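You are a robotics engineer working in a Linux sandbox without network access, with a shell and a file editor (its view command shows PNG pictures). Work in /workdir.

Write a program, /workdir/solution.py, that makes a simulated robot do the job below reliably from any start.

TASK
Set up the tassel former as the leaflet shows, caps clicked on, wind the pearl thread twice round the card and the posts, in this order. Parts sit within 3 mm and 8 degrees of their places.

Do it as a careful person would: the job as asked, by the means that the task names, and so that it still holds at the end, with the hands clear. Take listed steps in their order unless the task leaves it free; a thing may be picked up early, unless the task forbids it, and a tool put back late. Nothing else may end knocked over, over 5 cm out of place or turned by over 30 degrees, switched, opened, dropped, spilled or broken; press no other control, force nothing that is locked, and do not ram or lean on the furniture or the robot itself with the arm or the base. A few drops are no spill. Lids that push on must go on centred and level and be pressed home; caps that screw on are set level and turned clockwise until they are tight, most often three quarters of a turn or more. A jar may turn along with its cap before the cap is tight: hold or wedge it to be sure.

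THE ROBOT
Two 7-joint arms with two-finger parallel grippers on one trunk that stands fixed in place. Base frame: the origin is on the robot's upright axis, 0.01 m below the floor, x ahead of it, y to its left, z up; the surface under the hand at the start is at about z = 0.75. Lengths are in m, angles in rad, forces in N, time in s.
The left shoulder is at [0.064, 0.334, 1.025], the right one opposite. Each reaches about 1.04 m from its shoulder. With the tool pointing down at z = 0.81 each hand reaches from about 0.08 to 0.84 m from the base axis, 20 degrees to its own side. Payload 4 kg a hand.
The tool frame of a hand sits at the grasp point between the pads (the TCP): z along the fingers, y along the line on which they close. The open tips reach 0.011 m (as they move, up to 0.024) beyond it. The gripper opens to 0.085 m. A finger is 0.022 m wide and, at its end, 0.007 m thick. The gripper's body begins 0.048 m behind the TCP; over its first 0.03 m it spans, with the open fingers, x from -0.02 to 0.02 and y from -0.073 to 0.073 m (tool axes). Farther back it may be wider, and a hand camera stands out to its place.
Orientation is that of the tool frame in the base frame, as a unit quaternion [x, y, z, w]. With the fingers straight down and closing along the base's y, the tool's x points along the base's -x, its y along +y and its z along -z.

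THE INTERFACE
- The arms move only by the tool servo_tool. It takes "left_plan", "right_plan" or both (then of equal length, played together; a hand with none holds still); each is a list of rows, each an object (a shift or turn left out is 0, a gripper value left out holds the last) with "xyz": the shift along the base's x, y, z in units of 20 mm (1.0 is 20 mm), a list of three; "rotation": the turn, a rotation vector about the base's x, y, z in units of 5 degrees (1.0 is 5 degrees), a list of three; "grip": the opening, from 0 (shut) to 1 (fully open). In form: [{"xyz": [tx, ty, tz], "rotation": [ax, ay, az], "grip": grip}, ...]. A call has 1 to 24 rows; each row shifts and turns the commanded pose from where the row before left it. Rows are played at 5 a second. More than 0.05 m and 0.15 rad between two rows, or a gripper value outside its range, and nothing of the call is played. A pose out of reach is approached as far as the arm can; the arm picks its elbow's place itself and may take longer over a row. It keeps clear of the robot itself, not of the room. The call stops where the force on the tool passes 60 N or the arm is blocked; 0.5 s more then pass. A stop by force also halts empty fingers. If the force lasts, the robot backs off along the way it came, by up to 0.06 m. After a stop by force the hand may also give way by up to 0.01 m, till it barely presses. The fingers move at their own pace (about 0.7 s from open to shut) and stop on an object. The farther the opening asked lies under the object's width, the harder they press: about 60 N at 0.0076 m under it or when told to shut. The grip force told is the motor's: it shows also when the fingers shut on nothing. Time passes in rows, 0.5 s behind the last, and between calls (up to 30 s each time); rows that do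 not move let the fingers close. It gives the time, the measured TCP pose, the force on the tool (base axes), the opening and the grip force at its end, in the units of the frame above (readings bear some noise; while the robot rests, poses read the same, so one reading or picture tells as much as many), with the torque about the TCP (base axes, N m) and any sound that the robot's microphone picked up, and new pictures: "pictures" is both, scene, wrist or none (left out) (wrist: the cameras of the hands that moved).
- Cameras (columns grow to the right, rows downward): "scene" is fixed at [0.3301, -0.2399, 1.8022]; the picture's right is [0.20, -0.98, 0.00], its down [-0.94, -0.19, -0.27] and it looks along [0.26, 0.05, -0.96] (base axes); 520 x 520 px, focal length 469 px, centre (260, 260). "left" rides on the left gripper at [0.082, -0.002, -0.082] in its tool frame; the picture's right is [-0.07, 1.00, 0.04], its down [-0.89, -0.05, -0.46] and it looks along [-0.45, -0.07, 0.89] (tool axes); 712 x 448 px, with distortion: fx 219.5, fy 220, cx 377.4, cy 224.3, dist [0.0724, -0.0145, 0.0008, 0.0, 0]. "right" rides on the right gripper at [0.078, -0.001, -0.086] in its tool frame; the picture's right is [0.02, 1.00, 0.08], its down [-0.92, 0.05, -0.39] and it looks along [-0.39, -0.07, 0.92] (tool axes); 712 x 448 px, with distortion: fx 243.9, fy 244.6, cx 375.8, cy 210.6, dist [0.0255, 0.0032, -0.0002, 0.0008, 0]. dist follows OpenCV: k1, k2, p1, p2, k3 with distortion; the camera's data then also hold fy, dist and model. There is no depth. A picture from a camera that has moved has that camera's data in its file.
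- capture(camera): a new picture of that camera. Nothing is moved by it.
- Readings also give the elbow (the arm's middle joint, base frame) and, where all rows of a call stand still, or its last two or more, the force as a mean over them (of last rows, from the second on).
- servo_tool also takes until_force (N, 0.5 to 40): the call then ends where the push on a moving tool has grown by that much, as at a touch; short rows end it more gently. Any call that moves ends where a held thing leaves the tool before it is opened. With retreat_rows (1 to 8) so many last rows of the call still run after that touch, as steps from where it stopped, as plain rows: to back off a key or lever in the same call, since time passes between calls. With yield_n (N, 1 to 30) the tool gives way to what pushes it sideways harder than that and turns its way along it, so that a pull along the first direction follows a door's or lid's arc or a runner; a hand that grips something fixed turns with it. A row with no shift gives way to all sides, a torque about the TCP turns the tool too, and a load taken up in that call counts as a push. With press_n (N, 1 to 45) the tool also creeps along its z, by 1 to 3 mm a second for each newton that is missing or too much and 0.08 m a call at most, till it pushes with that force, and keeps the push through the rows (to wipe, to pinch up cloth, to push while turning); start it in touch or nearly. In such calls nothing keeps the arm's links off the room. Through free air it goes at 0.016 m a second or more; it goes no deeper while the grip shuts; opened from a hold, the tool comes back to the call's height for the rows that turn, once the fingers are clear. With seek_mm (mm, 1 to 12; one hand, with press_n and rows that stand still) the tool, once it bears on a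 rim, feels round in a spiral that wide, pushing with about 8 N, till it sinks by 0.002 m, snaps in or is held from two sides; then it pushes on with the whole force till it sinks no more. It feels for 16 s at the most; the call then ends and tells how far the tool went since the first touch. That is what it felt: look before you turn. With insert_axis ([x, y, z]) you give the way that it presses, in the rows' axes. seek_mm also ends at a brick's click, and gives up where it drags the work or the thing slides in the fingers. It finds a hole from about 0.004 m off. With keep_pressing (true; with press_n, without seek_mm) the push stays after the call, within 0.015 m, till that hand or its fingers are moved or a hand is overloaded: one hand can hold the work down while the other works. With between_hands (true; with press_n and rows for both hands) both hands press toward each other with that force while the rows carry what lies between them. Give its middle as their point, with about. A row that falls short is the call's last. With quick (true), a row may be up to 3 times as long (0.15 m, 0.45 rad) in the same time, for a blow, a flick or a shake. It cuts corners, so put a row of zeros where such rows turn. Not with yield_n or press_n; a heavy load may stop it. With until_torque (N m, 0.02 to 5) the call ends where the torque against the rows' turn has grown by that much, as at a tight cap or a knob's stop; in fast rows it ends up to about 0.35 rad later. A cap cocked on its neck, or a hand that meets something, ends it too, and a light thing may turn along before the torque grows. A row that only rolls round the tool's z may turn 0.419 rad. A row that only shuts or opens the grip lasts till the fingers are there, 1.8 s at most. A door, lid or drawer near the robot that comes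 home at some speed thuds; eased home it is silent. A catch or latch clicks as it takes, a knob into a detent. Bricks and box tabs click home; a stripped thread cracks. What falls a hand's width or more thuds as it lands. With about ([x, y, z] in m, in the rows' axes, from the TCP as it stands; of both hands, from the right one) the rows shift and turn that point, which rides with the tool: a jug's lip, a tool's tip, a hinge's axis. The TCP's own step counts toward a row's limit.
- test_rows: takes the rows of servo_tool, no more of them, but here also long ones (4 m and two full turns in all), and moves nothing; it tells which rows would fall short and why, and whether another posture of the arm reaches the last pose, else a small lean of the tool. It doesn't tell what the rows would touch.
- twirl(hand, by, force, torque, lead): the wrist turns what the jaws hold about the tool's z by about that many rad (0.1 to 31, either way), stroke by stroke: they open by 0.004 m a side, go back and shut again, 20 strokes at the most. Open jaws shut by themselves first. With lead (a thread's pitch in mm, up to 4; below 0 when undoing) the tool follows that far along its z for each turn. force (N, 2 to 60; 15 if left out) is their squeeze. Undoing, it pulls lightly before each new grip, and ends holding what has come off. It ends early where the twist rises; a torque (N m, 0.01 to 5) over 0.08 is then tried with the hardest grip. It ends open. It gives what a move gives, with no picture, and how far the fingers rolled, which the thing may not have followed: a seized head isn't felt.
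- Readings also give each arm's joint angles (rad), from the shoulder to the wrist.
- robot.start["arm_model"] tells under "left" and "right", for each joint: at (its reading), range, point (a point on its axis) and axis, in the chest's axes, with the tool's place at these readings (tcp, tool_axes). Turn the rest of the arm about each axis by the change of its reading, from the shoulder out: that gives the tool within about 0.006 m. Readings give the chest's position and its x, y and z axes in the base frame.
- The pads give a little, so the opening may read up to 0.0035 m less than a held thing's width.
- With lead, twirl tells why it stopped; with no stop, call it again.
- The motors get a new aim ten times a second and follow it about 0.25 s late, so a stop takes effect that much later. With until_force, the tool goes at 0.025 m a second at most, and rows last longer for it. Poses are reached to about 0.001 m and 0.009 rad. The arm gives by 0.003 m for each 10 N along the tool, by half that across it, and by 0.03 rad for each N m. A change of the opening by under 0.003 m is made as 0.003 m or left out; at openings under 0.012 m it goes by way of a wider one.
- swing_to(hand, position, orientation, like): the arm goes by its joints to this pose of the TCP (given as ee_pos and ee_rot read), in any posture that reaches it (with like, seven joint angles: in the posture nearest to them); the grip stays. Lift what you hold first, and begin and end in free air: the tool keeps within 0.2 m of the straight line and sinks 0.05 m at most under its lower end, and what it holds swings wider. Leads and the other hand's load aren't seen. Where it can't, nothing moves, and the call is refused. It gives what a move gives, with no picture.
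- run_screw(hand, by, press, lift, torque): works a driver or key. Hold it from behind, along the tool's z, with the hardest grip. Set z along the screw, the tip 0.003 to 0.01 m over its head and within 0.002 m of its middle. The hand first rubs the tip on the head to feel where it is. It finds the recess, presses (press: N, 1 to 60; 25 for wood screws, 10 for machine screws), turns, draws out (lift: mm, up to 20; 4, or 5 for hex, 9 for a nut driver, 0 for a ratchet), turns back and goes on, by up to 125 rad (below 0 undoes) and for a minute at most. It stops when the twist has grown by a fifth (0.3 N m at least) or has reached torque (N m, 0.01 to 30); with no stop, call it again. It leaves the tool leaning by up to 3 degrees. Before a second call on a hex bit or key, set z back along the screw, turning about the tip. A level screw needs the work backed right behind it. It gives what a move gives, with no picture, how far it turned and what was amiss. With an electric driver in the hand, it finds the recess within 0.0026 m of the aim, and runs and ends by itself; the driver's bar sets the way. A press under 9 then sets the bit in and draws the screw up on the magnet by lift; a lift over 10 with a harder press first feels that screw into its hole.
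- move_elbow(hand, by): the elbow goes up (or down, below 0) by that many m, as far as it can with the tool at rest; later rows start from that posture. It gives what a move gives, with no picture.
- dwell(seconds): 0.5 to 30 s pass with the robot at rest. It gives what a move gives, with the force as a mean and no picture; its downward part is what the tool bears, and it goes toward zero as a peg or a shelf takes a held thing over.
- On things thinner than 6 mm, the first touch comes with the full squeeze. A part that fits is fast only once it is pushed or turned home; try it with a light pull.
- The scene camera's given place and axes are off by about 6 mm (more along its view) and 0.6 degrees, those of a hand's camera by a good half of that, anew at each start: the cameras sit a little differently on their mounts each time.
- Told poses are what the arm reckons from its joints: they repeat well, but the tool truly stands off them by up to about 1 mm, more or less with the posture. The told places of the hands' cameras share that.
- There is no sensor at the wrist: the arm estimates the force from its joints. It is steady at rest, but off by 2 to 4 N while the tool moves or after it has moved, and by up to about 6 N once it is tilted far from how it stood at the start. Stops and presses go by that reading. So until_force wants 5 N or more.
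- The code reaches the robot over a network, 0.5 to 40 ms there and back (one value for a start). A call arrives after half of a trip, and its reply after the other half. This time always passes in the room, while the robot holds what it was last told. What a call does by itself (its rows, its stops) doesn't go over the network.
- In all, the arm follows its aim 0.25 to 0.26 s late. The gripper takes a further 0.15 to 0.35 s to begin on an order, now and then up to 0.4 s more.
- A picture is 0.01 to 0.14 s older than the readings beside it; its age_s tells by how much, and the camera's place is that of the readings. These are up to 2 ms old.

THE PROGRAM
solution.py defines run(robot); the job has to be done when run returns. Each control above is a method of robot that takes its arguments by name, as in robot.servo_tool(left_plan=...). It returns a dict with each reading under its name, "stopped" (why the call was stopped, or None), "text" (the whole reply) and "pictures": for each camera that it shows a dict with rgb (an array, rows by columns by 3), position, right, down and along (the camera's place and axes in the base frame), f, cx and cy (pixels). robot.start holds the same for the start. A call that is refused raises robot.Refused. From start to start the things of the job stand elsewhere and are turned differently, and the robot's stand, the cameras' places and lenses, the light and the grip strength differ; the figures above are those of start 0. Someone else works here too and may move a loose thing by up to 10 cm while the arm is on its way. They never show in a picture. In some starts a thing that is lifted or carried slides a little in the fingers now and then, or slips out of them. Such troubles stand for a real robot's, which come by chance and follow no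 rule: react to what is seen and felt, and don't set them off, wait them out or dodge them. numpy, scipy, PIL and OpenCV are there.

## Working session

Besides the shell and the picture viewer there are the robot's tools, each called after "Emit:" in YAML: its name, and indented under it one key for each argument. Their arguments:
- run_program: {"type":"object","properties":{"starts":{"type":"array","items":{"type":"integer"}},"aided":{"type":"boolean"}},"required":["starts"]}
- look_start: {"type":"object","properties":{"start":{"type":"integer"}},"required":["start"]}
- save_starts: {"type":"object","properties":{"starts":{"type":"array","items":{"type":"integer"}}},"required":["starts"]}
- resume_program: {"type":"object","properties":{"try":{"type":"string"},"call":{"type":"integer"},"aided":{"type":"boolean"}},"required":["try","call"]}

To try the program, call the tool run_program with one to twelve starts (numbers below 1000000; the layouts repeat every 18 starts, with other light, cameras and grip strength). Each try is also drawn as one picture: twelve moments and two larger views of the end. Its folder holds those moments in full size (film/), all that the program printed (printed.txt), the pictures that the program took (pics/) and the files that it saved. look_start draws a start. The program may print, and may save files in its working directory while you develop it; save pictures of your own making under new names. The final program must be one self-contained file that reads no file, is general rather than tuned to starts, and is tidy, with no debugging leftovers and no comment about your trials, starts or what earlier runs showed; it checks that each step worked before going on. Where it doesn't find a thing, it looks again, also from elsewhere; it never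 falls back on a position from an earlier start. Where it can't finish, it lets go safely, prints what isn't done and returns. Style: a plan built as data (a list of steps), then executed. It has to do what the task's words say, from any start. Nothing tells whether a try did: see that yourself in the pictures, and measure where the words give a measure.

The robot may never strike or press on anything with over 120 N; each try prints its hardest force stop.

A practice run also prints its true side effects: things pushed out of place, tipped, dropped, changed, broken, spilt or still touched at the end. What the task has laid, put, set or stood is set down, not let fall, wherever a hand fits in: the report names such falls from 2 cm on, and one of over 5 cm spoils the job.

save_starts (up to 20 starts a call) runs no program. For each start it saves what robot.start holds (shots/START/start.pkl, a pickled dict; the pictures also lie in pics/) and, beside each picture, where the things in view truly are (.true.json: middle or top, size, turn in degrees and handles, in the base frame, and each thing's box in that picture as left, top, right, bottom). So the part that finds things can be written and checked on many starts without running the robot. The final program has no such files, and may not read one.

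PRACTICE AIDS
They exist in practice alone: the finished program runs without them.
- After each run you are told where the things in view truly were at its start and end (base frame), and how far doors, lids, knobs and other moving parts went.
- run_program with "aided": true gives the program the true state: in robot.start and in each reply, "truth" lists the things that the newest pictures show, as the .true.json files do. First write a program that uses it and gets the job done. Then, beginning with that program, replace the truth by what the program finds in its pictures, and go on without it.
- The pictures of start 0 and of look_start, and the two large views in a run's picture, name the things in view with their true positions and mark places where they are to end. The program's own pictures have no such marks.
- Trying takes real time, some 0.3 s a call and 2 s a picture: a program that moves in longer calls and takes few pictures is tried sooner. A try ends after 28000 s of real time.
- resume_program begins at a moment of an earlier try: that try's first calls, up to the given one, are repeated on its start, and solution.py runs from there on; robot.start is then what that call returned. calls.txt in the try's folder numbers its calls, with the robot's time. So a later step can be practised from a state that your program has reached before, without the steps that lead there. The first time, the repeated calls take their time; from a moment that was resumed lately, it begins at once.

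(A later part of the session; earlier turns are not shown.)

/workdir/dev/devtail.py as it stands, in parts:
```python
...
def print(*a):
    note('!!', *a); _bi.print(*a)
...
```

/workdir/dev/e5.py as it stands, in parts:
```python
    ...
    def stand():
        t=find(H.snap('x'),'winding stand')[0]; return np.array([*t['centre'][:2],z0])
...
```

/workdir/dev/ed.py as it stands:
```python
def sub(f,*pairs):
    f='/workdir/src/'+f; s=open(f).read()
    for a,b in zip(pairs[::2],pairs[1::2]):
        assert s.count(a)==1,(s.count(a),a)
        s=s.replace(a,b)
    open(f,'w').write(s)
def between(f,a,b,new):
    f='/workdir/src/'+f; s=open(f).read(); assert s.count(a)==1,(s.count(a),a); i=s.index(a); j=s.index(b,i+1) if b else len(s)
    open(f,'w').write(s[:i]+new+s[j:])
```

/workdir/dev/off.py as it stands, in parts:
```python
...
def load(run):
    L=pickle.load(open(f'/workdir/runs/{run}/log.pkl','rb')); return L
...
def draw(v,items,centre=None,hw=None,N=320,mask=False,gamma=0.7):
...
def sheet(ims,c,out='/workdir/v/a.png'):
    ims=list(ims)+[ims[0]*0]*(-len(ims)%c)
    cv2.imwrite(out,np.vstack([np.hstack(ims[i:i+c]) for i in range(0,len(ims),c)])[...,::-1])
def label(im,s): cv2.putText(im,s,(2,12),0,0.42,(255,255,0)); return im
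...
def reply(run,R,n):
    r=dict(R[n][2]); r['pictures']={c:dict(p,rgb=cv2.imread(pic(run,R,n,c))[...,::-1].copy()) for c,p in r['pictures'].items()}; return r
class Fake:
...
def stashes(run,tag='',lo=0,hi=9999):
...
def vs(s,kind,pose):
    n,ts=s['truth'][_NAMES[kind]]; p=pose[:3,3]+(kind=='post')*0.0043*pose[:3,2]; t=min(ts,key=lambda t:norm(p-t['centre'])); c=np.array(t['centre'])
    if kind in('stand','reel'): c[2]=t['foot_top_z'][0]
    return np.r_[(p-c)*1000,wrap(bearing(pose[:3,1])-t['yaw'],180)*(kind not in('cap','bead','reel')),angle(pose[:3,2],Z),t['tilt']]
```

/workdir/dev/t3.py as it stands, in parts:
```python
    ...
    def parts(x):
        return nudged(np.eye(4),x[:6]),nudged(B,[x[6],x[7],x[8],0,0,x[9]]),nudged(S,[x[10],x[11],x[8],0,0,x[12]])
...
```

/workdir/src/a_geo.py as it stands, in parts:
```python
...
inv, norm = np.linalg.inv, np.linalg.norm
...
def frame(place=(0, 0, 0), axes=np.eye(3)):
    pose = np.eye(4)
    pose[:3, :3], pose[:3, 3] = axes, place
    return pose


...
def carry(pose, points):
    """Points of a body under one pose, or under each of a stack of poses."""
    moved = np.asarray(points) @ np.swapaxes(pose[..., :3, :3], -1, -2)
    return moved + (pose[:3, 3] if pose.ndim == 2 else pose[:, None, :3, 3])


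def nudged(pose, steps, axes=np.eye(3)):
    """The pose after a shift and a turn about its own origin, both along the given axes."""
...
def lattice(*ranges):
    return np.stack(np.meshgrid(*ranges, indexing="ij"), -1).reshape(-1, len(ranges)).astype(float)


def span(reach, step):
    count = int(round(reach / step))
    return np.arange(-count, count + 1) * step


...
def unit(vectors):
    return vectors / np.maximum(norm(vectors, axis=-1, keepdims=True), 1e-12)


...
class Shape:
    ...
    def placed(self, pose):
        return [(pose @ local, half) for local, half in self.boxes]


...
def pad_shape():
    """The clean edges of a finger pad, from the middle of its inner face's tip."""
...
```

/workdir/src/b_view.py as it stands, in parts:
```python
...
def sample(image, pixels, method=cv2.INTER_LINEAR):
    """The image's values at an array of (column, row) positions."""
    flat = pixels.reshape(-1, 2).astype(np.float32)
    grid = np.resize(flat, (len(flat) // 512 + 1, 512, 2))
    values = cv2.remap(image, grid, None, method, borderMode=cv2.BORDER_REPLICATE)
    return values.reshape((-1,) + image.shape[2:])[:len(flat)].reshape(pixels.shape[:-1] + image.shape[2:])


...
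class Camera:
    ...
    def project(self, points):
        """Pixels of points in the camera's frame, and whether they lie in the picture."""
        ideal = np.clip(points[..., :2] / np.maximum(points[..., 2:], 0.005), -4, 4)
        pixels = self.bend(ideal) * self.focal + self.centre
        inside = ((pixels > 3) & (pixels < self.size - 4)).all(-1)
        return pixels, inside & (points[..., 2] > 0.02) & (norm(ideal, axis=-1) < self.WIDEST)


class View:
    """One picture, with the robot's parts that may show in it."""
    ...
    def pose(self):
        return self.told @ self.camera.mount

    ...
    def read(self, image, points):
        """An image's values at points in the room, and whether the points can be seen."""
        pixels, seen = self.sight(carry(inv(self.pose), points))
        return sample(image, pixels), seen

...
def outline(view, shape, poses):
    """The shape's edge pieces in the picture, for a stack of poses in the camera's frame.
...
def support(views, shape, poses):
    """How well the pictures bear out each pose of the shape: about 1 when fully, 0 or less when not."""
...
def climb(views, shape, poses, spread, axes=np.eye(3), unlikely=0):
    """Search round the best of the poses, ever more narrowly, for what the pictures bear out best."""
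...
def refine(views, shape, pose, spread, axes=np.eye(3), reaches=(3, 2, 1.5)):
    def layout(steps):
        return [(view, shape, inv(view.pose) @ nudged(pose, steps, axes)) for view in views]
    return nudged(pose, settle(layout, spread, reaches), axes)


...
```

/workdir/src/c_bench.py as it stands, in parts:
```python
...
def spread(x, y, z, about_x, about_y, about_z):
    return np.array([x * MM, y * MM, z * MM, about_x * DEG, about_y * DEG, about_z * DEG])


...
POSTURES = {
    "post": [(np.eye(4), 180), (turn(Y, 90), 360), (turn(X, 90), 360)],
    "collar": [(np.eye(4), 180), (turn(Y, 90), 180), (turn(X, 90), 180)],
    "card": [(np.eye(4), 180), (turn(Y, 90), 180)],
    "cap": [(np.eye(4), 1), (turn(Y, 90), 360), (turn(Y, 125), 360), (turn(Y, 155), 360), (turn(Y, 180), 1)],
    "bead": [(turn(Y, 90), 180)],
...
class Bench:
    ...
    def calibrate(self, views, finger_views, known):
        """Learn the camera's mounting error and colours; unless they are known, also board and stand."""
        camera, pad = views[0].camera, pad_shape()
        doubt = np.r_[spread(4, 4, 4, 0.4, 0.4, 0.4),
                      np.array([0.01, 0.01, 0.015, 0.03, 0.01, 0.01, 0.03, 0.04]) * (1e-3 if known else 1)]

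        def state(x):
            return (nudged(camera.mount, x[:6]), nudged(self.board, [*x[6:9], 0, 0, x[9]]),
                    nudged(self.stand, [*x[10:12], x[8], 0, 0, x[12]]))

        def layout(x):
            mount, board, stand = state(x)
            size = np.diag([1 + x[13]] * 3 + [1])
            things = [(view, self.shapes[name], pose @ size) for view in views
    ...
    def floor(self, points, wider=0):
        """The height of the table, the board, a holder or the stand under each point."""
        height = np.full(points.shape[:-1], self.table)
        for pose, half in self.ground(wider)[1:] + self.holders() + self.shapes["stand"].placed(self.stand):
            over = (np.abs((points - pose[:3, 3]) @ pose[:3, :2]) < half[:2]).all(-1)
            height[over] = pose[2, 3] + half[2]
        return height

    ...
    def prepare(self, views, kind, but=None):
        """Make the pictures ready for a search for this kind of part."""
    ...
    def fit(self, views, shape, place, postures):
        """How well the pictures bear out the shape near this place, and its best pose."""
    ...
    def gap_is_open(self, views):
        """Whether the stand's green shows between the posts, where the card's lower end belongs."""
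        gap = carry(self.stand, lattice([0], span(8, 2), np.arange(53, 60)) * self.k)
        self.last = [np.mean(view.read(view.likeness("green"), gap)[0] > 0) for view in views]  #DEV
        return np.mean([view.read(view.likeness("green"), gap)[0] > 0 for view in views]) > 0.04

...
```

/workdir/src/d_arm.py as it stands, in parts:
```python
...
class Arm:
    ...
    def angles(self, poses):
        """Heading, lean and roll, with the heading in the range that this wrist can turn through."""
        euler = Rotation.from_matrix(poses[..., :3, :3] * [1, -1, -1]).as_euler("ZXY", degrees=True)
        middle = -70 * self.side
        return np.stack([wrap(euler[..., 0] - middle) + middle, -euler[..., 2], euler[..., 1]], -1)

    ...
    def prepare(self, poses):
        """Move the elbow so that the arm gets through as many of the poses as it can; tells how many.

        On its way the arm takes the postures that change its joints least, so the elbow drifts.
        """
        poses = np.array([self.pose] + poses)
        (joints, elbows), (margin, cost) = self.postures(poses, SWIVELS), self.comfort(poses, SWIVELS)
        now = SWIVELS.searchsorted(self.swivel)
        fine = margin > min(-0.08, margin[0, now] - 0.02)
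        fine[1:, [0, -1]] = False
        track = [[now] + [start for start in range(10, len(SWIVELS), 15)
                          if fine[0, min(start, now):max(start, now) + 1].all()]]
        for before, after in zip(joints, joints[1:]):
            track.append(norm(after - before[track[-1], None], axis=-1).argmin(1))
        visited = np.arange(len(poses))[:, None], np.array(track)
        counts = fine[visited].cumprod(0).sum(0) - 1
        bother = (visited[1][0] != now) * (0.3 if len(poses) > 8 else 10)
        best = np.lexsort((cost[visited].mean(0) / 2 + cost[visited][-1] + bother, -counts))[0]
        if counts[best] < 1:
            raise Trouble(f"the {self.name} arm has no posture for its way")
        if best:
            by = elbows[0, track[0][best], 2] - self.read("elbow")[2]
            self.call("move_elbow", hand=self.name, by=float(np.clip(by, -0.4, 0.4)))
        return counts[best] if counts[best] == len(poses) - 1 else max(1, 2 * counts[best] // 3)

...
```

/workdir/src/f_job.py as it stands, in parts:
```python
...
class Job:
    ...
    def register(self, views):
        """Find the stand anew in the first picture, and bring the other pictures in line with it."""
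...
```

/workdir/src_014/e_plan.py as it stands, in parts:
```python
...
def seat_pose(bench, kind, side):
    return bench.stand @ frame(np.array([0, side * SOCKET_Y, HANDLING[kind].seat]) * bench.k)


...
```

```bash
cd /workdir/dev && cat > t37.py <<'E'
from off import *
run,lo,hi=sys.argv[1],int(sys.argv[2]),int(sys.argv[3])
fk=Fake(run); job=Job(fk)
for n,(name,kw,r) in enumerate(fk.R[:hi+1]):
    job.right.reading.update({k:v for k,v in r.items() if k!='pictures'})
    if n<lo: continue
    a=job.left if 'left_plan' in kw or 'left' in (kw.get('hand'),kw.get('camera')) else job.right
    print(n,name[:6],a.name[0],{k:(len(v) if isinstance(v,list) else v) for k,v in kw.items() if k not in('hand','camera')},a.read('joint angles'),(a.pose[:3,3]*1000).round(),a.angles(a.pose).round(),'sw',a.swivel,'t',r.get('clock'),'gap',a.gap,a.read('ft_force'),r.get('stopped') or '',[ (k,v) for k,v in r.items() if 'reach' in k] or '')
E
python3 t37.py 015_103 330 347; python3 t37.py 014_41 272 280; head -c 2500 ../runs/015_start103/log.txt | tail -c 100; grep -n -B8 -A3 '!!' ../runs/015_start103/log.txt | cut -c1-150 | head -40
```

```text
330 servo_ r {'right_plan': 1} [-0.14  1.04 -0.98  0.98  0.59  1.28  0.89] [ 673. -119.  912.] [84. 16.  0.] sw 49.5 t 714.9 gap 0.0304 [ 0.   0.8 -1.9]  
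331 servo_ r {'right_plan': 4} [-0.13  1.01 -0.98  0.93  0.57  1.34  0.9 ] [ 674. -118.  942.] [84. 16.  0.] sw 49.5 t 716.2 gap 0.0304 [-0.2  0.1 -2.1]  
332 servo_ r {'right_plan': 1} [-0.13  1.01 -0.98  0.93  0.57  1.34  0.9 ] [ 674. -118.  942.] [84. 16.  0.] sw 49.5 t 717.5 gap 0.0 [ 0.   0.  -2.1]  
333 servo_ r {'right_plan': 2} [-0.13  1.02 -0.98  0.95  0.57  1.32  0.89] [ 673. -118.  933.] [84. 16.  0.] sw 49.0 t 718.4 gap 0.0 [-0.2  0.5 -0.8]  
334 servo_ r {'right_plan': 10, 'until_force': 40} [-0.13  1.02 -0.97  0.97  0.58  1.28  0.89] [ 676. -115.  925.] [84. 16. -1.] sw 48.5 t 720.9 gap 0.0 [-1.1 -2.2 25.5]  
335 servo_ r {'right_plan': 4} [-0.13  1.02 -0.97  0.95  0.56  1.31  0.9 ] [ 672. -116.  930.] [84. 16.  0.] sw 48.5 t 722.2 gap 0.0 [ 0.5 -0.4 -1.7]  
336 servo_ l {'left_plan': 24} [-1.01  0.64 -1.69  2.11  1.16  0.99 -1.21] [478. 294. 982.] [-0. 27. -0.] sw 48.5 t 727.6 gap 0.0851 [-0.6 -0.1 -2.8]  
337 servo_ l {'left_plan': 5} [-1.12  0.72 -1.76  2.03  1.06  1.11 -1.  ] [471. 339. 990.] [-0. 22. -0.] sw 55.5 t 729.1 gap 0.0851 [-0.5 -1.9 -2.2]  
338 move_e r {'by': -0.08515015886838495} [-0.13  1.02 -0.98  0.95  0.58  1.32  0.89] [ 672. -116.  930.] [84. 16.  0.] sw 49.5 t 732.3 gap 0.0 [ 0.6  0.3 -1.2]  
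339 servo_ r {'right_plan': 24} [ 0.97  0.42  0.47  2.01  0.69  0.09 -1.04] [562. -64. 947.] [13. 41.  0.] sw 10.0 t 737.7 gap 0.0851 [ 1.   0.  -3.2]  
340 servo_ r {'right_plan': 5} [ 1.36  0.61  0.87  2.07  0.6  -0.01 -1.27] [549. -57. 917.] [ 4. 44.  0.] sw 10.0 t 739.3 gap 0.0851 [ 0.3  0.1 -3.4]  
341 captur r {} [ 1.36  0.61  0.87  2.07  0.6  -0.01 -1.27] [549. -57. 917.] [ 4. 44.  0.] sw 10.0 t None gap 0.0851 [ 0.3  0.1 -3.4]  
342 move_e r {'by': -0.114082901827806} [ 1.6   0.96  1.44  2.08  1.5  -0.54 -2.33] [549. -58. 917.] [ 4. 44. -0.] sw 10.0 t 742.9 gap 0.0851 [ 1.5  0.  -3. ]  
343 servo_ r {'right_plan': 15} [ 1.08  0.9   1.5   2.26  1.22 -1.12 -1.37] [ 578. -211.  917.] [19. 45. -0.] sw 10.0 t 746.4 gap 0.0851 [ 1.6  0.3 -2.1]  
344 captur r {} [ 1.08  0.9   1.5   2.26  1.22 -1.12 -1.37] [ 578. -211.  917.] [19. 45. -0.] sw 10.0 t None gap 0.0851 [ 1.6  0.3 -2.1]  
345 move_e r {'by': -0.013394303881216318} [ 1.08  0.95  1.54  2.26  1.22 -1.17 -1.4 ] [ 578. -211.  916.] [19. 45. -0.] sw 10.0 t 748.7 gap 0.0851 [ 1.3 -0.3 -2.3]  
346 servo_ r {'right_plan': 21} [ 0.7   0.7   1.81  2.02  2.06 -1.3  -1.71] [ 470. -460.  990.] [ 0. 22. -0.] sw 10.0 t 753.4 gap 0.0851 [ 0.2 -0.6 -2.2]  
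347 servo_ l {'left_plan': 10} [-0.91  1.07 -1.25  2.09  1.83  0.83 -1.28] [580. 377. 819.] [-5. 30.  0.] sw 58.0 t 755.9 gap 0.0851 [-0.2  0.1 -2.5]  
272 move_e r {'by': 0.11866306059571197} [-0.94  1.25 -1.14  1.4   0.71  0.74  0.8 ] [ 686. -424.  810.] [49. 35. -0.] sw 61.0 t 608.0 gap 0.0231 [ 0.8  1.5 -0.5]  
273 servo_ r {'right_plan': 19} [ 0.03  1.03 -0.62  1.67  1.07  1.49  0.21] [ 479. -351.  796.] [ 80. -45.  -0.] sw 31.0 t 612.3 gap 0.0231 [ 2.8 -0.2 -1.4]  
274 servo_ r {'right_plan': 12, 'until_force': 5} [ 0.03  1.08 -0.62  1.66  1.1   1.47  0.17] [ 479. -351.  770.] [ 80. -45.  -0.] sw 32.0 t 615.0 gap 0.0231 [ 3.3 -1.4  0.5] stopped in row 11 (right hand): the force on the tool changed by as much as was asked; the commanded pose now lies on the row's line, as far along as the tool got 
275 servo_ r {'right_plan': 1} [ 0.03  1.08 -0.62  1.66  1.1   1.47  0.17] [ 479. -351.  769.] [ 80. -45.  -0.] sw 32.0 t 616.1 gap 0.0303 [ 3.1 -1.4 -0.2]  
276 servo_ r {'right_plan': 5} [ 0.01  0.96 -0.65  1.67  1.04  1.53  0.26] [ 479. -352.  830.] [ 80. -45.  -0.] sw 31.0 t 617.6 gap 0.03 [ 1.5  0.7 -2.4]  
277 move_e r {'by': -0.06575834618755816} [ 1.    1.12  1.09  1.71 -0.22  1.02  1.4 ] [ 479. -351.  829.] [ 80. -45.   0.] sw 10.0 t 623.4 gap 0.03 [ 2.5 -0.5 -2.7]  
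278 servo_ r {'right_plan': 24} [ 1.06  0.89  1.28  2.11 -1.19  0.83  0.53] [ 485. -258.  818.] [-20.  13.   0.] sw 10.0 t 629.5 gap 0.0849 [1.9 0.  1.3]  
279 move_e r {'by': 0.01930234639148698} [ 1.02  0.82  1.19  2.11 -1.13  0.73  0.48] [ 485. -259.  818.] [-20.  13.   0.] sw 10.0 t 630.6 gap 0.0849 [ 2.6 -0.3  0.3]  
280 servo_ r {'right_plan': 10} [ 1.41  1.23  1.49  2.08 -1.15  0.83 -0.32] [ 487. -232.  815.] [-49.  30.   0.] sw 10.0 t 633.1 gap 0.0849 [1.5 0.  0.3]  
0.15] <0.4 -0.7 0.2 y0 t1/1> [0.88 0.21]
#105  lower [0 0] 6 left 0.19 entry 89.9 [0.80 0.49] [-0.4053-#126 watch [-0.17 0.06 0.19] [-10.6 73.8 0.21] 0.95
54-#127  register <0.6 0.0 -0.8 y0 t0/0> [0.25 0.61]
55-#127  held [0.78 0.25 0.69] [-0.15 -0.37 0.15] <0.9 -0.7 -0.6 y-1 t0/1> [0.83 0.41]
56-#129  lower [0 0] 6 left 84.7 entry 89.9 [0.07 -0.13] [0.50 -0.20 -1.30]
57-#130  lower [0 0] 10 left 84.5 entry 89.9 [0.97 -0.43] [0.90 -0.20 -2.2]
58-#131  lower [0 0] 15 left 83.5 entry 89.9 [0.27 0.57] [-0.30 0.70 -1.90]
59-#135  register <0.7 0.1 -0.7 y0 t0/0> [0.29 0.62]
60-#135  held [0.43 -0.03 -1.39] [-0.01 -0.63 -0.23] <0.9 -1.5 -0.4 y0 t1/3> [0.78 0.40]
61:#137 !! collar on the left post: the right arm did not get where it should
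62-#143  lower [0 0] 6 left 23.7 entry 18.0 [0.94 2.7] [0.40 0.90 4.0]
63-#146  lower [0 1.10] 6 left 23.0 entry 18.0 [-0.09 0.51] [-0.20 2.0 0.80]
64-#149  lower [0 -1.10] 6 left 22.9 entry 18.0 [-0.64 1.28] [0.20 2.7 0.90]
--
86-#219  lower [0 0] 6 left -0.02 entry 89.9 [0.39 -0.13] [-1.30 -1.70 2.8]
87-#227  register <0.5 -0.3 -0.5 y0 t0/0> [0.74 0.73]
88-#227  SEATED collar <0.2 -0.1 -0.1 y0 t1/0> [0.51 -0.55 0.30] [0.45]
89-#227 == card in the grooves
90-#233 inspect card [0.62] <0.2 -0.4 -0.8 y-0 t2/3>
91-#233  plan True right 1.07 [91.6 25.0 2.3] 25.1 16.0 0
92-#236  over <0.5 -0.3 17.2 y1 t2/3> [0.23]
93-#238  gap 0.00 1.95 [0.37 -0.43 0.56]
94:#239 !! card in the grooves: the fingers did not get the card properly
95-#246  register <0.5 -0.3 -0.5 y1 t0/0> [0.69 0.67]
96-#246  SEATED card <-9.1 175.0 43.8 y7 t0/2> [0.49 -2.7 -2.8] [0.16]
97-#246  gap [0.57 0.52]
--
145-#374  wind -315.6 17.6 [0.50 0.10 -2.2]
146-#376  wind -401.7 17.6 [2.2 -0.20 -2.3]
147-#378  wind -477.9 17.6 [2.3 0.50 -2.8]
148-#380  wind -594.7 17.6 [0.00 -1.10 -2.5]
149-#382  wind -672.4 17.6 [0.40 0.10 -2.4]
150-#384  wind -758.3 17.6 [0.00 0.10 -1.40]
151-#385  wind -811.5 17.6 [1.10 0.30 -2.0]
152-#385  lay 1.40 [-0.06 -0.09 0.01] [48.9 35.0 -0.00]
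153:#391 !! thread wound twice round: the right arm has no posture for its way
154-#399 inspect bead [1.07] <0.2 -0.7 -0.0 y0 t90/0>
155-#399  plan True right 1.07 [78.7 20.0 0.00] 20.0 31.6 0
156-#401  over <0.3 -0.7 0.3 y0 t90/0> [0.96]
157-#403  gap 17.6 17.6 [-0.38 -0.21 -0.23]
158-#406  register <0.1 -0.7 -0.9 y0 t0/0> [0.62]
```

```bash
cd /workdir/dev && cat > t38.py <<'E'
from off import *
import collections
for run,n in (('015_103',338),('014_41',277),('015_103',137)):
    fk=Fake(run); print(run,n,fk.R[n][2]['text'][:330].replace('\n',' | '), [ (k,v) for k,v in fk.R[n][2].items() if not k.startswith(('left_','right_','chest','text','pict','truth'))])
tot=0
for d in sorted(glob.glob('/workdir/runs/01[345]_*')):
    run=d.split('/')[-1].replace('start',''); fk=Fake(run); job=Job(fk)
    for n,(name,kw,r) in enumerate(fk.R):
        if name=='move_elbow':
            a=getattr(job,kw['hand']); z0=a.read('elbow')[2]; s0=a.swivel; tw=a.twisted; q0=a.read('joint angles')
        job.right.reading.update({k:v for k,v in r.items() if k!='pictures'})
        if name=='move_elbow' and not tw:
            tot+=1; dz=a.read('elbow')[2]-z0
            if abs(dz-kw['by'])>0.02 or a.twisted: print(run,n,a.name,'by %.3f got %.3f'%(kw['by'],dz),s0,a.swivel,q0,a.read('joint angles'),a.read('elbow'),a.pose[:3,3])
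print(tot)
E
python3 t38.py
```

```text
015_103 338 clock: 732.3 | left_ee_pos: [0.4708, 0.3393, 0.9899] | left_ee_rot: [0.982, 0.0, 0.19, 0.002] | left_ft_force: [-0.5, -1.7, -2.3] | left_wrist_torque: [0.0, -0.13, -0.01] | left_finger_gap: 0.0851 | left_grasp_force: 0.1 | left_joint angles: [-1.126, 0.721, -1.756, 2.035, 1.056, 1.114, -1.0] | left_elbow: [0.166, 0.582, 1.345] | right_ee_pos: [0. [('stopped', None), ('clock', 732.3)]
014_41 277 clock: 623.4 | left_ee_pos: [0.4697, 0.3395, 0.9899] | left_ee_rot: [0.982, 0.002, 0.191, 0.0] | left_ft_force: [1.0, -1.1, -0.7] | left_wrist_torque: [0.17, 0.18, -0.13] | left_finger_gap: 0.0852 | left_grasp_force: 0.1 | left_joint angles: [-1.021, 0.949, -1.932, 2.042, 1.216, 1.405, -1.169] | left_elbow: [0.225, 0.6259, 1.2742] | right_ee_pos: [('stopped', None), ('clock', 623.4)]
015_103 137 clock: 334.9 | left_ee_pos: [0.5557, -0.1271, 0.8517] | left_ee_rot: [0.797, -0.075, 0.597, 0.054] | left_ft_force: [-1.4, -1.6, -5.1] | left_wrist_torque: [-0.18, -0.99, -0.15] | left_finger_gap: 0.0851 | left_grasp_force: 0.0 | left_joint angles: [0.611, 1.248, -0.784, 1.798, 2.414, 1.635, -2.457] | left_elbow: [0.39, 0.1082, 1.1621] | right_ee [('stopped', None), ('clock', 334.9), ('right hand out of reach, approached as far as the arm can', 'row 22 (row 22: the arm would meet the other arm; short by 0.003 m and 0.0 rad)'), ("right joints allow a turn about the tool's z of", [2.269, -1.571])]
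013_15 185 right by 0.107 got 0.000 77.0 77.0 [-0.65  1.11 -1.73  2.33  1.79  1.48 -1.77] [-0.65  1.12 -1.73  2.33  1.8   1.48 -1.77] [ 0.35 -0.57  1.21] [ 0.51 -0.26  0.92]
013_5 335 right by -0.023 got -0.002 47.5 49.0 [-0.83  1.12 -0.83  0.45  0.77  1.75  0.53] [-0.83  1.13 -0.86  0.45  0.8   1.76  0.53] [ 0.31 -0.61  1.21] [ 0.56 -0.76  0.95]
014_23 196 right by -0.098 got -0.068 45.0 61.0 [-0.04  0.92 -1.06  2.15  1.96  1.23 -2.25] [-0.13  1.11 -1.3   2.14  2.    1.48 -2.15] [ 0.43 -0.39  1.22] [ 0.56 -0.13  0.86]
014_41 197 right by -0.084 got -0.014 47.5 51.5 [-0.18  0.84 -1.23  2.12  1.83  1.25 -2.12] [-0.19  0.89 -1.28  2.12  1.84  1.31 -2.1 ] [ 0.37 -0.4   1.3 ] [ 0.56 -0.15  0.92]
014_41 277 right by -0.066 got -0.064 31.0 10.0 [ 0.01  0.96 -0.65  1.67  1.04  1.53  0.26] [ 1.    1.12  1.09  1.71 -0.22  1.02  1.4 ] [ 0.27 -0.01  1.2 ] [ 0.48 -0.35  0.83]
015_100 261 right by -0.115 got -0.003 39.0 40.0 [ 0.07  0.71 -1.12  2.17  1.8   1.12 -2.17] [ 0.07  0.72 -1.13  2.17  1.8   1.14 -2.17] [ 0.34 -0.32  1.34] [ 0.49 -0.06  0.92]
015_103 338 right by -0.085 got -0.002 48.5 49.5 [-0.13  1.02 -0.96  0.95  0.56  1.31  0.9 ] [-0.13  1.02 -0.98  0.95  0.58  1.32  0.89] [ 0.41 -0.38  1.25] [ 0.67 -0.12  0.93]
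015_104 212 right by -0.073 got -0.005 51.0 52.0 [-0.17  0.9  -1.26  2.15  1.86  1.33 -2.15] [-0.17  0.91 -1.28  2.15  1.86  1.35 -2.14] [ 0.38 -0.4   1.29] [ 0.55 -0.15  0.91]
572
```

```bash
cd /workdir/dev && cat > t39.py <<'E'
from off import *
ims=[]
for d in sorted(glob.glob('/workdir/runs/01[345]_*')):
    run=d.split('/')[-1].replace('start','')
    for s,job,V,part in stashes(run,'seated card'):
        b=job.bench
        try: job.register(V)
        except Trouble: print(run,'trouble'); continue
        b.parts.remove(part); b.prepare(V,'card')
        seat=seat_pose(b,'card',0); e=vs(s,'card',seat); ok=norm(e[:3])<4.5
        out=[]
        for v in V:
            best=[]
            for dz in span(2,0.5):
                pts=carry(b.stand,lattice([1],span(16,2),[128+dz])*b.k)
                px=v.camera.project(carry(inv(v.pose),pts))[0]; t=unit(px[-1]-px[0]); n=t[::-1]*[1,-1]
                best.append((sample(v.grain,px).mean(0)*[n[0]**2-n[1]**2,2*n[0]*n[1]]).sum())
            out.append(max(best))
        doubt=spread(0.8, 0.8, 0.8, 1, 1, 1)
        p=refine(V,part.shape,climb(V,part.shape,seat[None],doubt),doubt)
        print(run,s['n'],ok,e[:3].round(),np.round(out,2),b.gap_is_open(V),support(V,part.shape,p[None]))
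        if not b.gap_is_open(V) and (not ok or min(out)<.6): ims+=[label(draw(v,[],seat[:3,3],0.07,200),run+str(ok)) for v in V]
sheet(ims,8)
E
python3 t39.py
```

```text
013_10 170 True [-1. -0. -1.] [0.96 0.79] False [0.55]
013_11 191 True [ 0.  2. -1.] [0.85 0.88] False [0.5]
013_12 182 True [ 0.  0. -0.] [0.97 0.86] False [0.63]
013_13 191 True [-2. -2.  1.] [0.96 0.91] False [0.56]
013_16 207 True [ 0. -1. -1.] [0.95 0.86] False [0.45]
013_18 201 True [ 1. -0. -0.] [0.92 0.86] False [0.5]
013_3 167 True [ 0.  0. -1.] [0.94 0.84] False [0.46]
013_4 166 True [ 1.  0. -1.] [0.88 0.93] False [0.56]
013_5 208 True [ 0. -1. -0.] [0.9  0.85] False [0.51]
013_9 181 True [ 1. -0. -0.] [0.81 0.77] False [0.34]
014_23 198 True [ 0. -2. -1.] [0.97 0.77] False [0.5]
014_25 184 True [ 1. -1. -0.] [0.96 0.94] False [0.56]
014_27 185 True [ 0.  0. -0.] [0.78 0.86] False [0.3]
014_27 232 True [ 0.  0. -1.] [0.77 0.85] False [0.31]
014_27 247 True [ 1.  0. -1.] [0.81 0.87] False [0.31]
014_27 263 True [ 0.  0. -1.] [0.79 0.87] False [0.32]
014_27 278 True [ 0.  0. -1.] [0.81 0.86] False [0.34]
014_27 293 True [ 0.  0. -1.] [0.78 0.83] False [0.34]
014_32 202 True [-0. -1. -1.] [-0.25  0.03] False [0.55]
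014_33 162 True [ 2.  0. -1.] [0.94 0.93] False [0.55]
014_35 183 True [-0.  0.  0.] [0.94 0.88] False [0.41]
014_41 179 True [ 3.  2. -0.] [0.93 0.78] False [0.47]
014_43 171 True [-0. -0. -1.] [0.95 0.93] False [0.5]
014_54 198 True [ 0. -0.  0.] [0.92 0.91] False [0.51]
015_100 193 False [-14.   8.  31.] [0.55 0.95] False [0.12]
015_101 192 True [-0.  1. -2.] [0.91 0.9 ] False [0.56]
015_102 186 True [-0.  1. -2.] [0.98 0.9 ] False [0.58]
015_103 246 False [-10. 178.  47.] [0.59 0.87] True [0.28]
015_103 276 True [ 0. -1.  0.] [0.96 0.94] False [0.52]
015_104 161 False [ 2.  8. 30.] [-0.1   0.81] False [-0.]
015_36 181 False [-110.  -67.   84.] [0.21 0.77] True [0.24]
015_36 201 False [-110.  -67.   84.] [0.15 0.64] True [0.23]
015_36 216 False [-110.  -67.   84.] [0.23 0.55] True [0.31]
015_36 231 False [-110.  -67.   84.] [0.16 0.57] True [0.27]
015_36 246 False [-110.  -68.   84.] [0.41 0.64] True [0.28]
015_36 261 False [-110.  -67.   84.] [0.3  0.71] True [0.28]
015_41 153 False [ 44. 157.  47.] [0.39 0.14] True [0.07]
015_41 186 True [2. 1. 0.] [0.97 0.77] False [0.5]
```

```bash
cd /workdir/dev && cp -r ../src ../src_015 && cat t33.py | head -50; cat t29.py | head -30
```

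```text
# calibration variants
from t30 import *
from off import _NAMES
import off
def calibrate(self, views, finger_views, known, stages, rep, jitter):
        camera, pad = views[0].camera, pad_shape()
        doubt = np.r_[spread(4, 4, 4, 0.4, 0.4, 0.4), np.array([0.01, 0.01, 0.015, 0.03, 0.01, 0.01, 0.03, 0.04]) * (1e-3 if known else 1)]
        def state(x):
            return (nudged(camera.mount, x[:6]), nudged(self.board, [*x[6:9], 0, 0, x[9]]), nudged(self.stand, [*x[10:12], x[8], 0, 0, x[12]]))
        def layout(x):
            mount, board, stand = state(x)
            size = np.diag([1 + x[13]] * 3 + [1])
            things = [(view, self.shapes[name], pose @ size) for view in views for name, pose in ((edges, board), ("stand", stand))]
            things += [(view, pad, view.tool @ np.diag([1, side, 1, 1]) @ frame([0, view.gap / 2, tip_reach(view.gap)])) for view in finger_views*wf for side in (-1, 1)]
            return [(view, shape, inv(view.told @ mount) @ pose) for view, shape, pose in things]
        def fe(view,shape,pose,reach):
            r=find_edges(view,shape,pose,reach); return (*r[:3],r[3]*(rep if shape is pad else 1))
        off.find_edges=fe
        for edges, wf, reaches in stages:
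            for view in views: view.expect(None)
            x = settle(layout, doubt, reaches)
            camera.mount, self.board, self.stand = state(x)
            self.resize(self.scale * (1 + x[13]))
E=[]
for run in allruns()[::-1]:
  for s,job,V,part in stashes(run,'survey'):
    R=Fake(run).R; cam=V[0].camera; cam.__init__(reply(run,R,0)['pictures']['right'])
    n=V[1].n+2; p=reply(run,R,n)['pictures']['right']; F=[copy.copy(V[1]),View(cam,p,[],V[1].tool,R[n-1][2]['right_finger_gap'])]
    b=Bench.discover(V[0]); calibrate(b,V,F,False,(("felt", 0, (20, 14, 10, 7)), ("board", 0, (5, 4, 3, 2))),1,0); o=[vs(s,'stand',b.stand)[:3]]
    m=cam.mount
    for rep,re in ((1,(8,5,3,2,1.5)),(6,(12,8,5,3,2,1.5)),(30,(12,8,5,3,2,1.5))):
        c=copy.copy(b); cam.mount=m; calibrate(c,V,F,False,(('board',1,re),),rep,0); o.append(vs(s,'stand',c.stand)[:3])
    E.append(o)
    if np.abs(o).max()>2.5: print(run,*np.round(o,1),flush=True)
E=np.array(E); print(E.mean(0),E.std(0),abs(E-E.mean(0)).max(0),sep='\n')
# replay the survey on recorded pictures
from off import *
from off import _NAMES
import off
runs=sys.argv[1:]
for run in runs:
  for s,job,V,part in stashes(run,'survey'):
    R=Fake(run).R; cam=V[0].camera; cam.__init__(reply(run,R,0)['pictures']['right'])
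    n=V[1].n+2; p=reply(run,R,n)['pictures']['right']; F=[copy.copy(V[1]),View(cam,p,[],V[1].tool,R[n-1][2]['right_finger_gap'])]
    b=Bench.discover(V[0]); k0=b.scale; b.calibrate(V,F,False); b.find_leaflet(V); o=[]
    b.parts.append(Part("card", b.shapes["card"], raised(b.holders()[2][0], 32 * b.k)))
    for kind in ("post", "post", "cap", "cap", "collar", "collar",'post','cap','collar')*(not os.environ.get('C')):
        off.FOUND=0; part = b.search(V, kind, b.board[:3, 3], 0.42, POSTURES[kind][:1]); e=part and norm(vs(s,kind,part.pose)[:3])
        o.append('%.2f%s'%(part.merit,'' if e<3 else '(%d)'%e) if part else '-'); b.parts+=[part] if part and len(o)<7 else []
    print(run,'%.2f %.3f/%.3f'%(k0,b.scale,s['truth'][_NAMES['board']][1][0]['size'][0]/.48),vs(s,'stand',b.stand)[:3].round(1),*o,getattr(b,'tried',''),flush=True)
```

```bash
cd /workdir/dev && cat > e1.py <<'E'
from ed import *
sub('c_bench.py',
'''        """Learn the camera's mounting error and colours; unless they are known, also board and stand."""
        camera, pad = views[0].camera, pad_shape()
        doubt = np.r_[spread(4, 4, 4, 0.4, 0.4, 0.4),
                      np.array([0.01, 0.01, 0.015, 0.03, 0.01, 0.01, 0.03, 0.04]) * (1e-3 if known else 1)]
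''','''        """Learn the camera's mounting error and colours, and where its arm finds the board and the stand."""
        camera, pad = views[0].camera, pad_shape()
        doubt = [0.002] * 3 + [1e-5] * 5 if known else [0.01, 0.01, 0.015, 0.03, 0.01, 0.01, 0.03, 0.04]
        doubt = np.r_[spread(4, 4, 4, 0.4, 0.4, 0.4), doubt]
''',
'nudged(self.stand, [*x[10:12], x[8], 0, 0, x[12]]))','nudged(self.stand, [*x[6:8] + x[10:12], x[8], 0, 0, x[12]]))')
E
python3 e1.py; cat > t40.py <<'E'
# left calibration with an offset
from off import *
for d in sorted(glob.glob('/workdir/runs/01[45]_*')):
  run=d.split('/')[-1].replace('start','')
  R=Fake(run).R
  s,job,V,part=next(stashes(run,'step 1')); b=job.bench; arm=job.left; cam=arm.camera; old=cam.mount; cam.mount=np.eye(4)
  V=[]
  for n in range(s['n']):
    arm.reading.update({k:v for k,v in R[n][2].items() if k!='pictures'})
    if R[n][1].get('camera')=='left': V.append(View(cam,reply(run,R,n)['pictures']['left'],arm.placed()+arm.other.placed(),arm.pose,arm.gap))
  F=[copy.copy(V[0]),V.pop(1)]
  c=copy.copy(b); c.calibrate(V,F,True); off=(b.board-c.board)[:3,3]; new=cam.mount
  print(run,'right err',vs(s,'stand',b.stand)[:3],'offset',off*1000,'mount change',(new-old)[:3,3]*1000)
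  for s,job,V,part in stashes(run,'inspect'):
    if V[0].camera is not job.left.camera or part.kind=='bead': continue
    b=job.bench; b.parts.remove(part); o=[]
    for m,t in ((old,0),(new,1)):
        job.left.camera.mount=m
        for v in V: v.told=frame(off*t)@v.told; v.robot_boxes=[(frame(off*t)@p,h) for p,h in v.robot_boxes]
        b.prepare(V,part.kind); merit,pose=b.fit(V,part.shape,part.place,POSTURES[part.kind][:1+4*(part.kind=='cap')]); o+=[np.array(b.last),vs(s,part.kind,pose).round(1)]
    print('    ',s['n'],part.kind,*o,flush=True)
E
python3 t40.py
```

```text
014_23 right err [-0.32 -0.02 -1.91] offset [-0.68 -0.02  0.54] mount change [-0.04 -0.32  0.33]
014_25 right err [ 0.19 -0.28 -0.72] offset [-0.29 -0.67 -0.89] mount change [-0.16  0.07 -0.84]
     98 collar [0.95] [ 0.8 -0.1 -0.5 -0.1  0.9  0. ] [0.96] [ 0.6 -0.4 -0.6  0.1  0.9  0. ]
014_27 right err [ 0.2   0.52 -1.03] offset [ 0.63 -0.19  0.63] mount change [-0.02 -0.36  0.65]
     224 card [-0.13] [ -7.6 370.  -56.9   8.5   3.2   0. ] [-0.15] [ -6.6 369.8 -58.    9.2   3.4   0. ]
     239 card [-0.15] [ -7.5 370.3 -59.3   6.    2.1   0. ] [-0.13] [ -7.3 369.7 -57.4   8.1   3.3   0. ]
     255 card [-0.15] [ -5.4 370.1 -56.9   7.1   2.    0. ] [-0.14] [ -7.4 369.6 -57.3   8.5   3.4   0. ]
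     270 card [-0.14] [ -7.6 370.1 -56.8   8.2   2.8   0. ] [-0.14] [ -7.3 369.8 -57.    7.8   3.6   0. ]
     285 card [-0.15] [ -7.3 369.8 -57.3   8.7   3.4   0. ] [-0.14] [ -7.8 365.9 -58.   27.7   1.4   0. ]
014_32 right err [-0.56 -1.37 -1.13] offset [-0.86 -1.25 -1.32] mount change [-0.4   0.09 -1.51]
     137 collar [0.8] [ 0.3 -0.6 -2.3 -0.4  1.   0. ] [0.88] [-1.  -1.4 -1.4 -0.5  1.2  0. ]
014_33 right err [ 1.34  0.82 -1.56] offset [ 1.05 -0.12 -0.39] mount change [-0.08 -0.13  0.17]
014_35 right err [ 0.3   0.51 -0.62] offset [0.18 0.38 0.17] mount change [ 0.03 -0.03  0.3 ]
014_36 right err [-0.88 -0.28 -0.65] offset [-0.9   0.49 -0.73] mount change [-0.22 -0.01 -0.67]
     288 collar [0.07] [108.8 187.6  -9.7 -13.8   1.9   0. ] [0.09] [106.5 190.  -10.   75.7   0.6   0. ]
014_41 right err [ 3.32  1.53 -1.4 ] offset [ 1.5   2.37 -0.62] mount change [-0.38  0.23 -0.64]
014_43 right err [-0.28  0.25 -1.26] offset [-0.64 -0.58 -0.7 ] mount change [-0.17 -0.19 -0.81]
     97 collar [0.9] [ 1.   0.2 -1.3 -0.3  0.6  0. ] [0.92] [ 0.5 -0.1 -1.1 -0.1  0.5  0. ]
014_54 right err [-0.01 -0.25 -0.88] offset [-1.   -0.33  0.61] mount change [ 0.05 -0.2   0.12]
015_100 right err [ 0.25  0.44 -0.91] offset [ 0.58  0.22 -0.97] mount change [-0.17  0.08 -0.21]
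015_101 right err [-1.16  0.25 -0.93] offset [-0.64  0.01  0.87] mount change [ 0.12 -0.13  0.28]
015_102 right err [ 0.45  1.76 -2.3 ] offset [-1.08  2.12 -0.27] mount change [-0.32  0.43 -0.15]
     130 collar [0.85] [-0.1  0.9 -2.  -0.   1.1  0. ] [0.85] [-0.9  2.7 -1.8  0.   0.9  0. ]
015_103 right err [ 0.53 -0.63 -0.94] offset [ 0.15 -0.22 -0.15] mount change [-0.   -0.03 -0.07]
015_104 right err [-0.22  0.07 -1.06] offset [-0.38 -0.47 -0.83] mount change [ 0.01  0.24 -0.31]
015_27 right err [ 0.15  0.53 -0.91] offset [ 0.6  -0.32  0.36] mount change [ 0.02 -0.16  0.22]
015_36 right err [-0.43  0.01 -1.52] offset [-0.34  0.77 -1.43] mount change [-0.17  0.45 -0.62]
015_41 right err [ 2.91  1.48 -0.73] offset [ 1.34  2.27 -0.51] mount change [-0.48 -0.03 -0.21]
```

```bash
cd /workdir && grep -h -E 'inspect cap|hunt cap|!!' runs/014_start41/log.txt runs/015_start41/log.txt | cut -c1-150; echo; grep -E 'inspect cap' runs/01[345]_*/log.txt | grep -v -E 't[0-9]/[0-9]>' | cut -c1-150
```

```text
#188 inspect cap [0.93 0.88 0.77 0.82 0.79] <3.3 0.1 -2.5 y0 t4/0>
#194 !! cap clicked on the right post: the cap slipped out of the fingers
#206 inspect cap [0.82 0.85 0.76 0.70 0.68] <1.8 2.7 -1.8 y0 t6/0>
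#259 hunt cap [1.00 0.87 0.93 0.95 0.88 0.87] <4.5 2.3 -2.3 y0 t96/90>
#266 inspect cap [0.83 0.95 0.68 0.73 0.71] <3.2 1.4 -0.8 y-0 t80/90>
#289 inspect cap [0.86 0.91 0.75 0.82 0.76] <1.0 -0.3 -0.6 y0 t5/0>
#343 !! thread wound twice round: the fingers cannot get at the bead
#388 !! The former is set up and the thread is wound twice round it.
#147 !! card in the grooves: the fingers did not get the card properly
#195 inspect cap [0.95 0.87 0.81 0.80 0.82] <3.0 0.7 -2.5 y0 t4/0>
#226 inspect cap [0.89 0.83 0.76 0.77 0.74] <1.4 2.2 -1.8 y0 t6/0>
#232 !! cap clicked on the left post: the cap slipped out of the fingers
#242 hunt cap [0.69 0.61 0.50 0.63 0.60 0.49] <3.3 1.7 -1.4 y0 t91/90>
#249 inspect cap [0.65 0.77 0.58 0.55 0.53] <1.7 2.1 -1.8 y0 t91/90>
#256 !! cap clicked on the left post: the cap slipped out of the fingers
#270 hunt cap [1.22 1.19 1.06 1.14 1.04 0.97] <4.0 0.9 -2.5 y-0 t179/161>
#278 inspect cap [0.90 0.93 1.09 1.23 1.21] <1.4 1.2 -0.4 y-0 t158/161>
#301 inspect cap [0.69 0.72 0.53 0.58 0.59] <3.4 0.6 -1.5 y0 t1/84>
#306 !! cap clicked on the left post: the fingers did not get the cap properly
#319 inspect cap [0.68 0.71 0.52 0.57 0.59] <3.2 0.7 -2.0 y0 t2/84>
#324 !! cap clicked on the left post: the fingers did not get the cap properly
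#337 inspect cap [0.74 0.79 0.60 0.62 0.63] <2.1 1.3 -2.2 y0 t83/84>
#357 inspect cap [0.89 0.83 0.75 0.76 0.76] <1.4 2.1 -1.8 y0 t1/0>
#436 !! The former is set up and the thread is wound twice round it.

runs/014_start32/log.txt:#209 inspect cap [0.63 0.65 0.65 0.96 0.94] <0.0 -1.4 0.3 y0 t161/180>
runs/014_start32/log.txt:#262 inspect cap [0.52 0.60 0.76 0.92 0.92] <-0.0 -1.4 -0.3 y0 t175/180>
runs/014_start32/log.txt:#285 inspect cap [0.41 0.72 0.32 0.33 0.32] <-0.0 -0.4 0.1 y-0 t89/90>
runs/014_start41/log.txt:#266 inspect cap [0.83 0.95 0.68 0.73 0.71] <3.2 1.4 -0.8 y-0 t80/90>
runs/015_start104/log.txt:#168 inspect cap [0.68 0.66 0.71 0.97 0.99] <-0.5 1.0 -0.8 y-0 t178/180>
runs/015_start104/log.txt:#221 inspect cap [0.53 0.82 0.42 0.42 0.42] <0.0 0.7 -0.5 y-0 t90/90>
runs/015_start41/log.txt:#249 inspect cap [0.65 0.77 0.58 0.55 0.53] <1.7 2.1 -1.8 y0 t91/90>
runs/015_start41/log.txt:#278 inspect cap [0.90 0.93 1.09 1.23 1.21] <1.4 1.2 -0.4 y-0 t158/161>
runs/015_start41/log.txt:#301 inspect cap [0.69 0.72 0.53 0.58 0.59] <3.4 0.6 -1.5 y0 t1/84>
runs/015_start41/log.txt:#319 inspect cap [0.68 0.71 0.52 0.57 0.59] <3.2 0.7 -2.0 y0 t2/84>
runs/015_start41/log.txt:#337 inspect cap [0.74 0.79 0.60 0.62 0.63] <2.1 1.3 -2.2 y0 t83/84>
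```

```bash
cd /workdir/dev && cat > t41.py <<'E'
from off import *
ims=[]
for s,job,V,part in stashes('015_41','inspect cap',245,340):
    b=job.bench; b.parts.remove(part); b.prepare(V,'cap'); print(s['n'],[d['name'] for d in s['views']],part.place,b.table)
    if s['n'] in (301,):
      for P in POSTURES['cap'][:2]:
        m,p=b.fit(V,part.shape,part.place,[P]); print(m,vs(s,'cap',p),[support([v],part.shape,p[None]) for v in V], carry(p,part.shape.skin)[:,2].min()-b.table)
        ims+=[draw(v,[(part.shape,p)],part.place,0.025,300) for v in V]
sheet(ims,3)
E
python3 t41.py
```

```text
249 ['right', 'right', 'right'] [ 0.47 -0.21  0.75] 0.7443450513020329
278 ['right', 'right', 'right'] [ 0.52 -0.24  0.75] 0.7444396948152036
301 ['right', 'right', 'right'] [ 0.45 -0.16  0.76] 0.7444396948152036
0.6868607448807651 [ 3.41  0.58 -1.48  0.    1.16 84.  ] [array([0.67]), array([0.52]), array([0.55])] 0.0021000154694920115
0.7156523533408375 [ 1.65  1.12 -2.59  0.   93.02 84.  ] [array([0.8]), array([0.64]), array([0.39])] -0.0012934537220785636
319 ['right', 'right', 'right'] [ 0.46 -0.16  0.76] 0.7444598294958918
337 ['right', 'right', 'right'] [ 0.46 -0.16  0.76] 0.7445243090279212
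```

View /workdir/v/a.png

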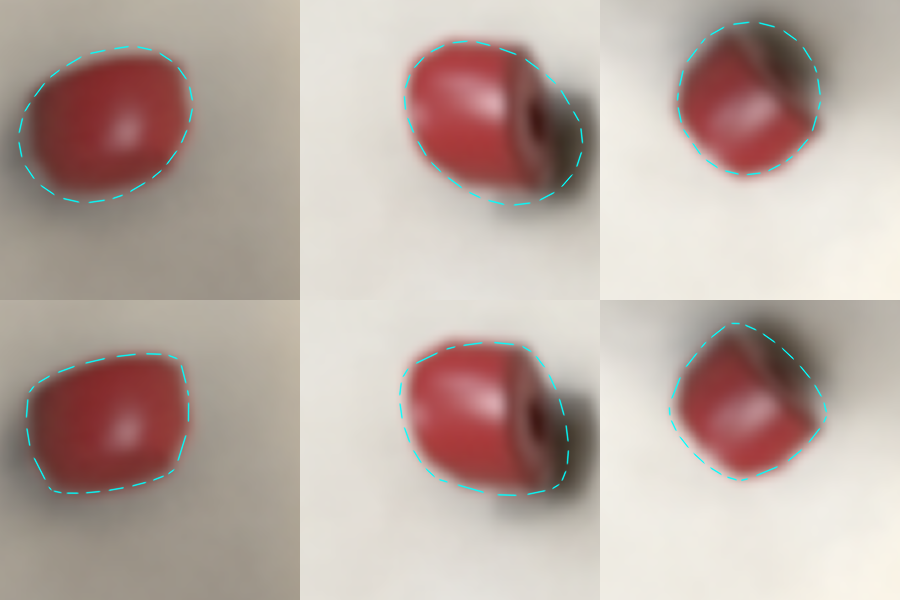

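```bash
cd /workdir/dev && cat > t42.py <<'E'
from off import *
def bord(V,shape,p,w):
    o=[]
    for v in V:
        px,n,l=(x[0] for x in outline(v,shape,(inv(v.pose)@p)[None])); m=px.mean(1)
        o.append((np.abs(sample(v.match,m+w*n)-sample(v.match,m-w*n))*l).sum()/(l.sum()+1))
    return np.mean(o)
def red(V,shape,p,w):
    o=[]
    for v in V:
        px,n,l=(x[0] for x in outline(v,shape,(inv(v.pose)@p)[None])); m=px.mean(1)
        d=np.abs(sample(v.tone,m+w*n)-sample(v.tone,m-w*n))[:,1]
        o.append((d/(d+.2)*l).sum()/(l.sum()+1))
    return np.mean(o)
out=[]
for d in sorted(glob.glob('/workdir/runs/01[345]_*'))[int(sys.argv[1])::2]:
  run=d.split('/')[-1].replace('start','')
  for s,job,V,part in stashes(run,'inspect cap'):
    b=job.bench; b.parts.remove(part); b.prepare(V,'cap'); r=[]
    for P in POSTURES['cap']:
        m,p=b.fit(V,part.shape,part.place,[P]); e=vs(s,'cap',p); r.append([norm(e[:3]),e[4],e[5],m,bord(V,part.shape,p,2),red(V,part.shape,p,1),(carry(p,part.shape.skin)[:,2].min()-b.floor(p[None,:3,3])[0])*1000])
    out.append((run,s['n'],np.array(r)))
pickle.dump(out,open('/tmp/t42_%s.pkl'%sys.argv[1],'wb'))
E
python3 t42.py 0 & python3 t42.py 1; wait; cat > t43.py <<'E'
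import pickle,numpy as np
np.set_printoptions(precision=2,suppress=True,linewidth=200)
O=sum((pickle.load(open('/tmp/t42_%d.pkl'%i,'rb')) for i in (0,1)),[])
for w in ((1,0,0,0),(0,1,0,0),(0,0,1,0),(1,.5,0,0),(1,0,1,0),(1,0,0,-.03),(1,.3,0,-.03)):
    M=[]
    for run,n,r in O:
        ok=np.abs(r[:,1]-r[:,2])<25
        if r[:,0].min()>6 or not ok.any(): continue
        r=r.copy(); r[:,6]=abs(r[:,6]); sc=r[:,3:]@w; M.append((sc[ok].max()-sc[~ok].max(),run,n,int(r[0,2])))
    M.sort(); print(w,len(M),'med %.2f'%np.median([m[0] for m in M]),['%.2f %s %d t%d'%m for m in M[:6]])
E
python3 t43.py
```

```text
(1, 0, 0, 0) 65 med 0.08 ['0.00 015_103 314 t0', '0.02 013_9 260 t0', '0.02 013_13 227 t0', '0.03 015_41 319 t84', '0.03 015_41 301 t84', '0.04 013_9 226 t0']
(0, 1, 0, 0) 65 med -0.02 ['-0.16 013_11 228 t0', '-0.15 013_9 260 t0', '-0.14 014_41 289 t0', '-0.13 015_41 357 t0', '-0.12 013_9 189 t0', '-0.11 013_5 216 t0']
(0, 0, 1, 0) 65 med -0.00 ['-0.02 013_3 206 t0', '-0.02 015_41 278 t161', '-0.01 013_9 189 t0', '-0.01 013_13 197 t0', '-0.01 015_41 226 t0', '-0.01 013_9 207 t0']
(1, 0.5, 0, 0) 65 med 0.10 ['-0.04 013_11 228 t0', '-0.03 014_41 289 t0', '-0.02 015_41 319 t84', '-0.01 015_41 357 t0', '0.01 015_41 337 t84', '0.02 015_103 314 t0']
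(1, 0, 1, 0) 65 med 0.11 ['0.01 015_103 314 t0', '0.03 013_9 226 t0', '0.03 013_9 207 t0', '0.03 013_9 260 t0', '0.04 015_41 226 t0', '0.04 014_41 289 t0']
(1, 0, 0, -0.03) 65 med 0.22 ['0.04 015_41 319 t84', '0.05 015_41 301 t84', '0.06 015_41 337 t84', '0.11 015_41 249 t90', '0.13 014_41 266 t90', '0.15 015_103 314 t0']
(1, 0.3, 0, -0.03) 65 med 0.22 ['0.01 015_41 319 t84', '0.04 015_41 337 t84', '0.06 015_41 301 t84', '0.11 014_41 289 t0', '0.11 013_11 228 t0', '0.14 014_41 206 t0']
```

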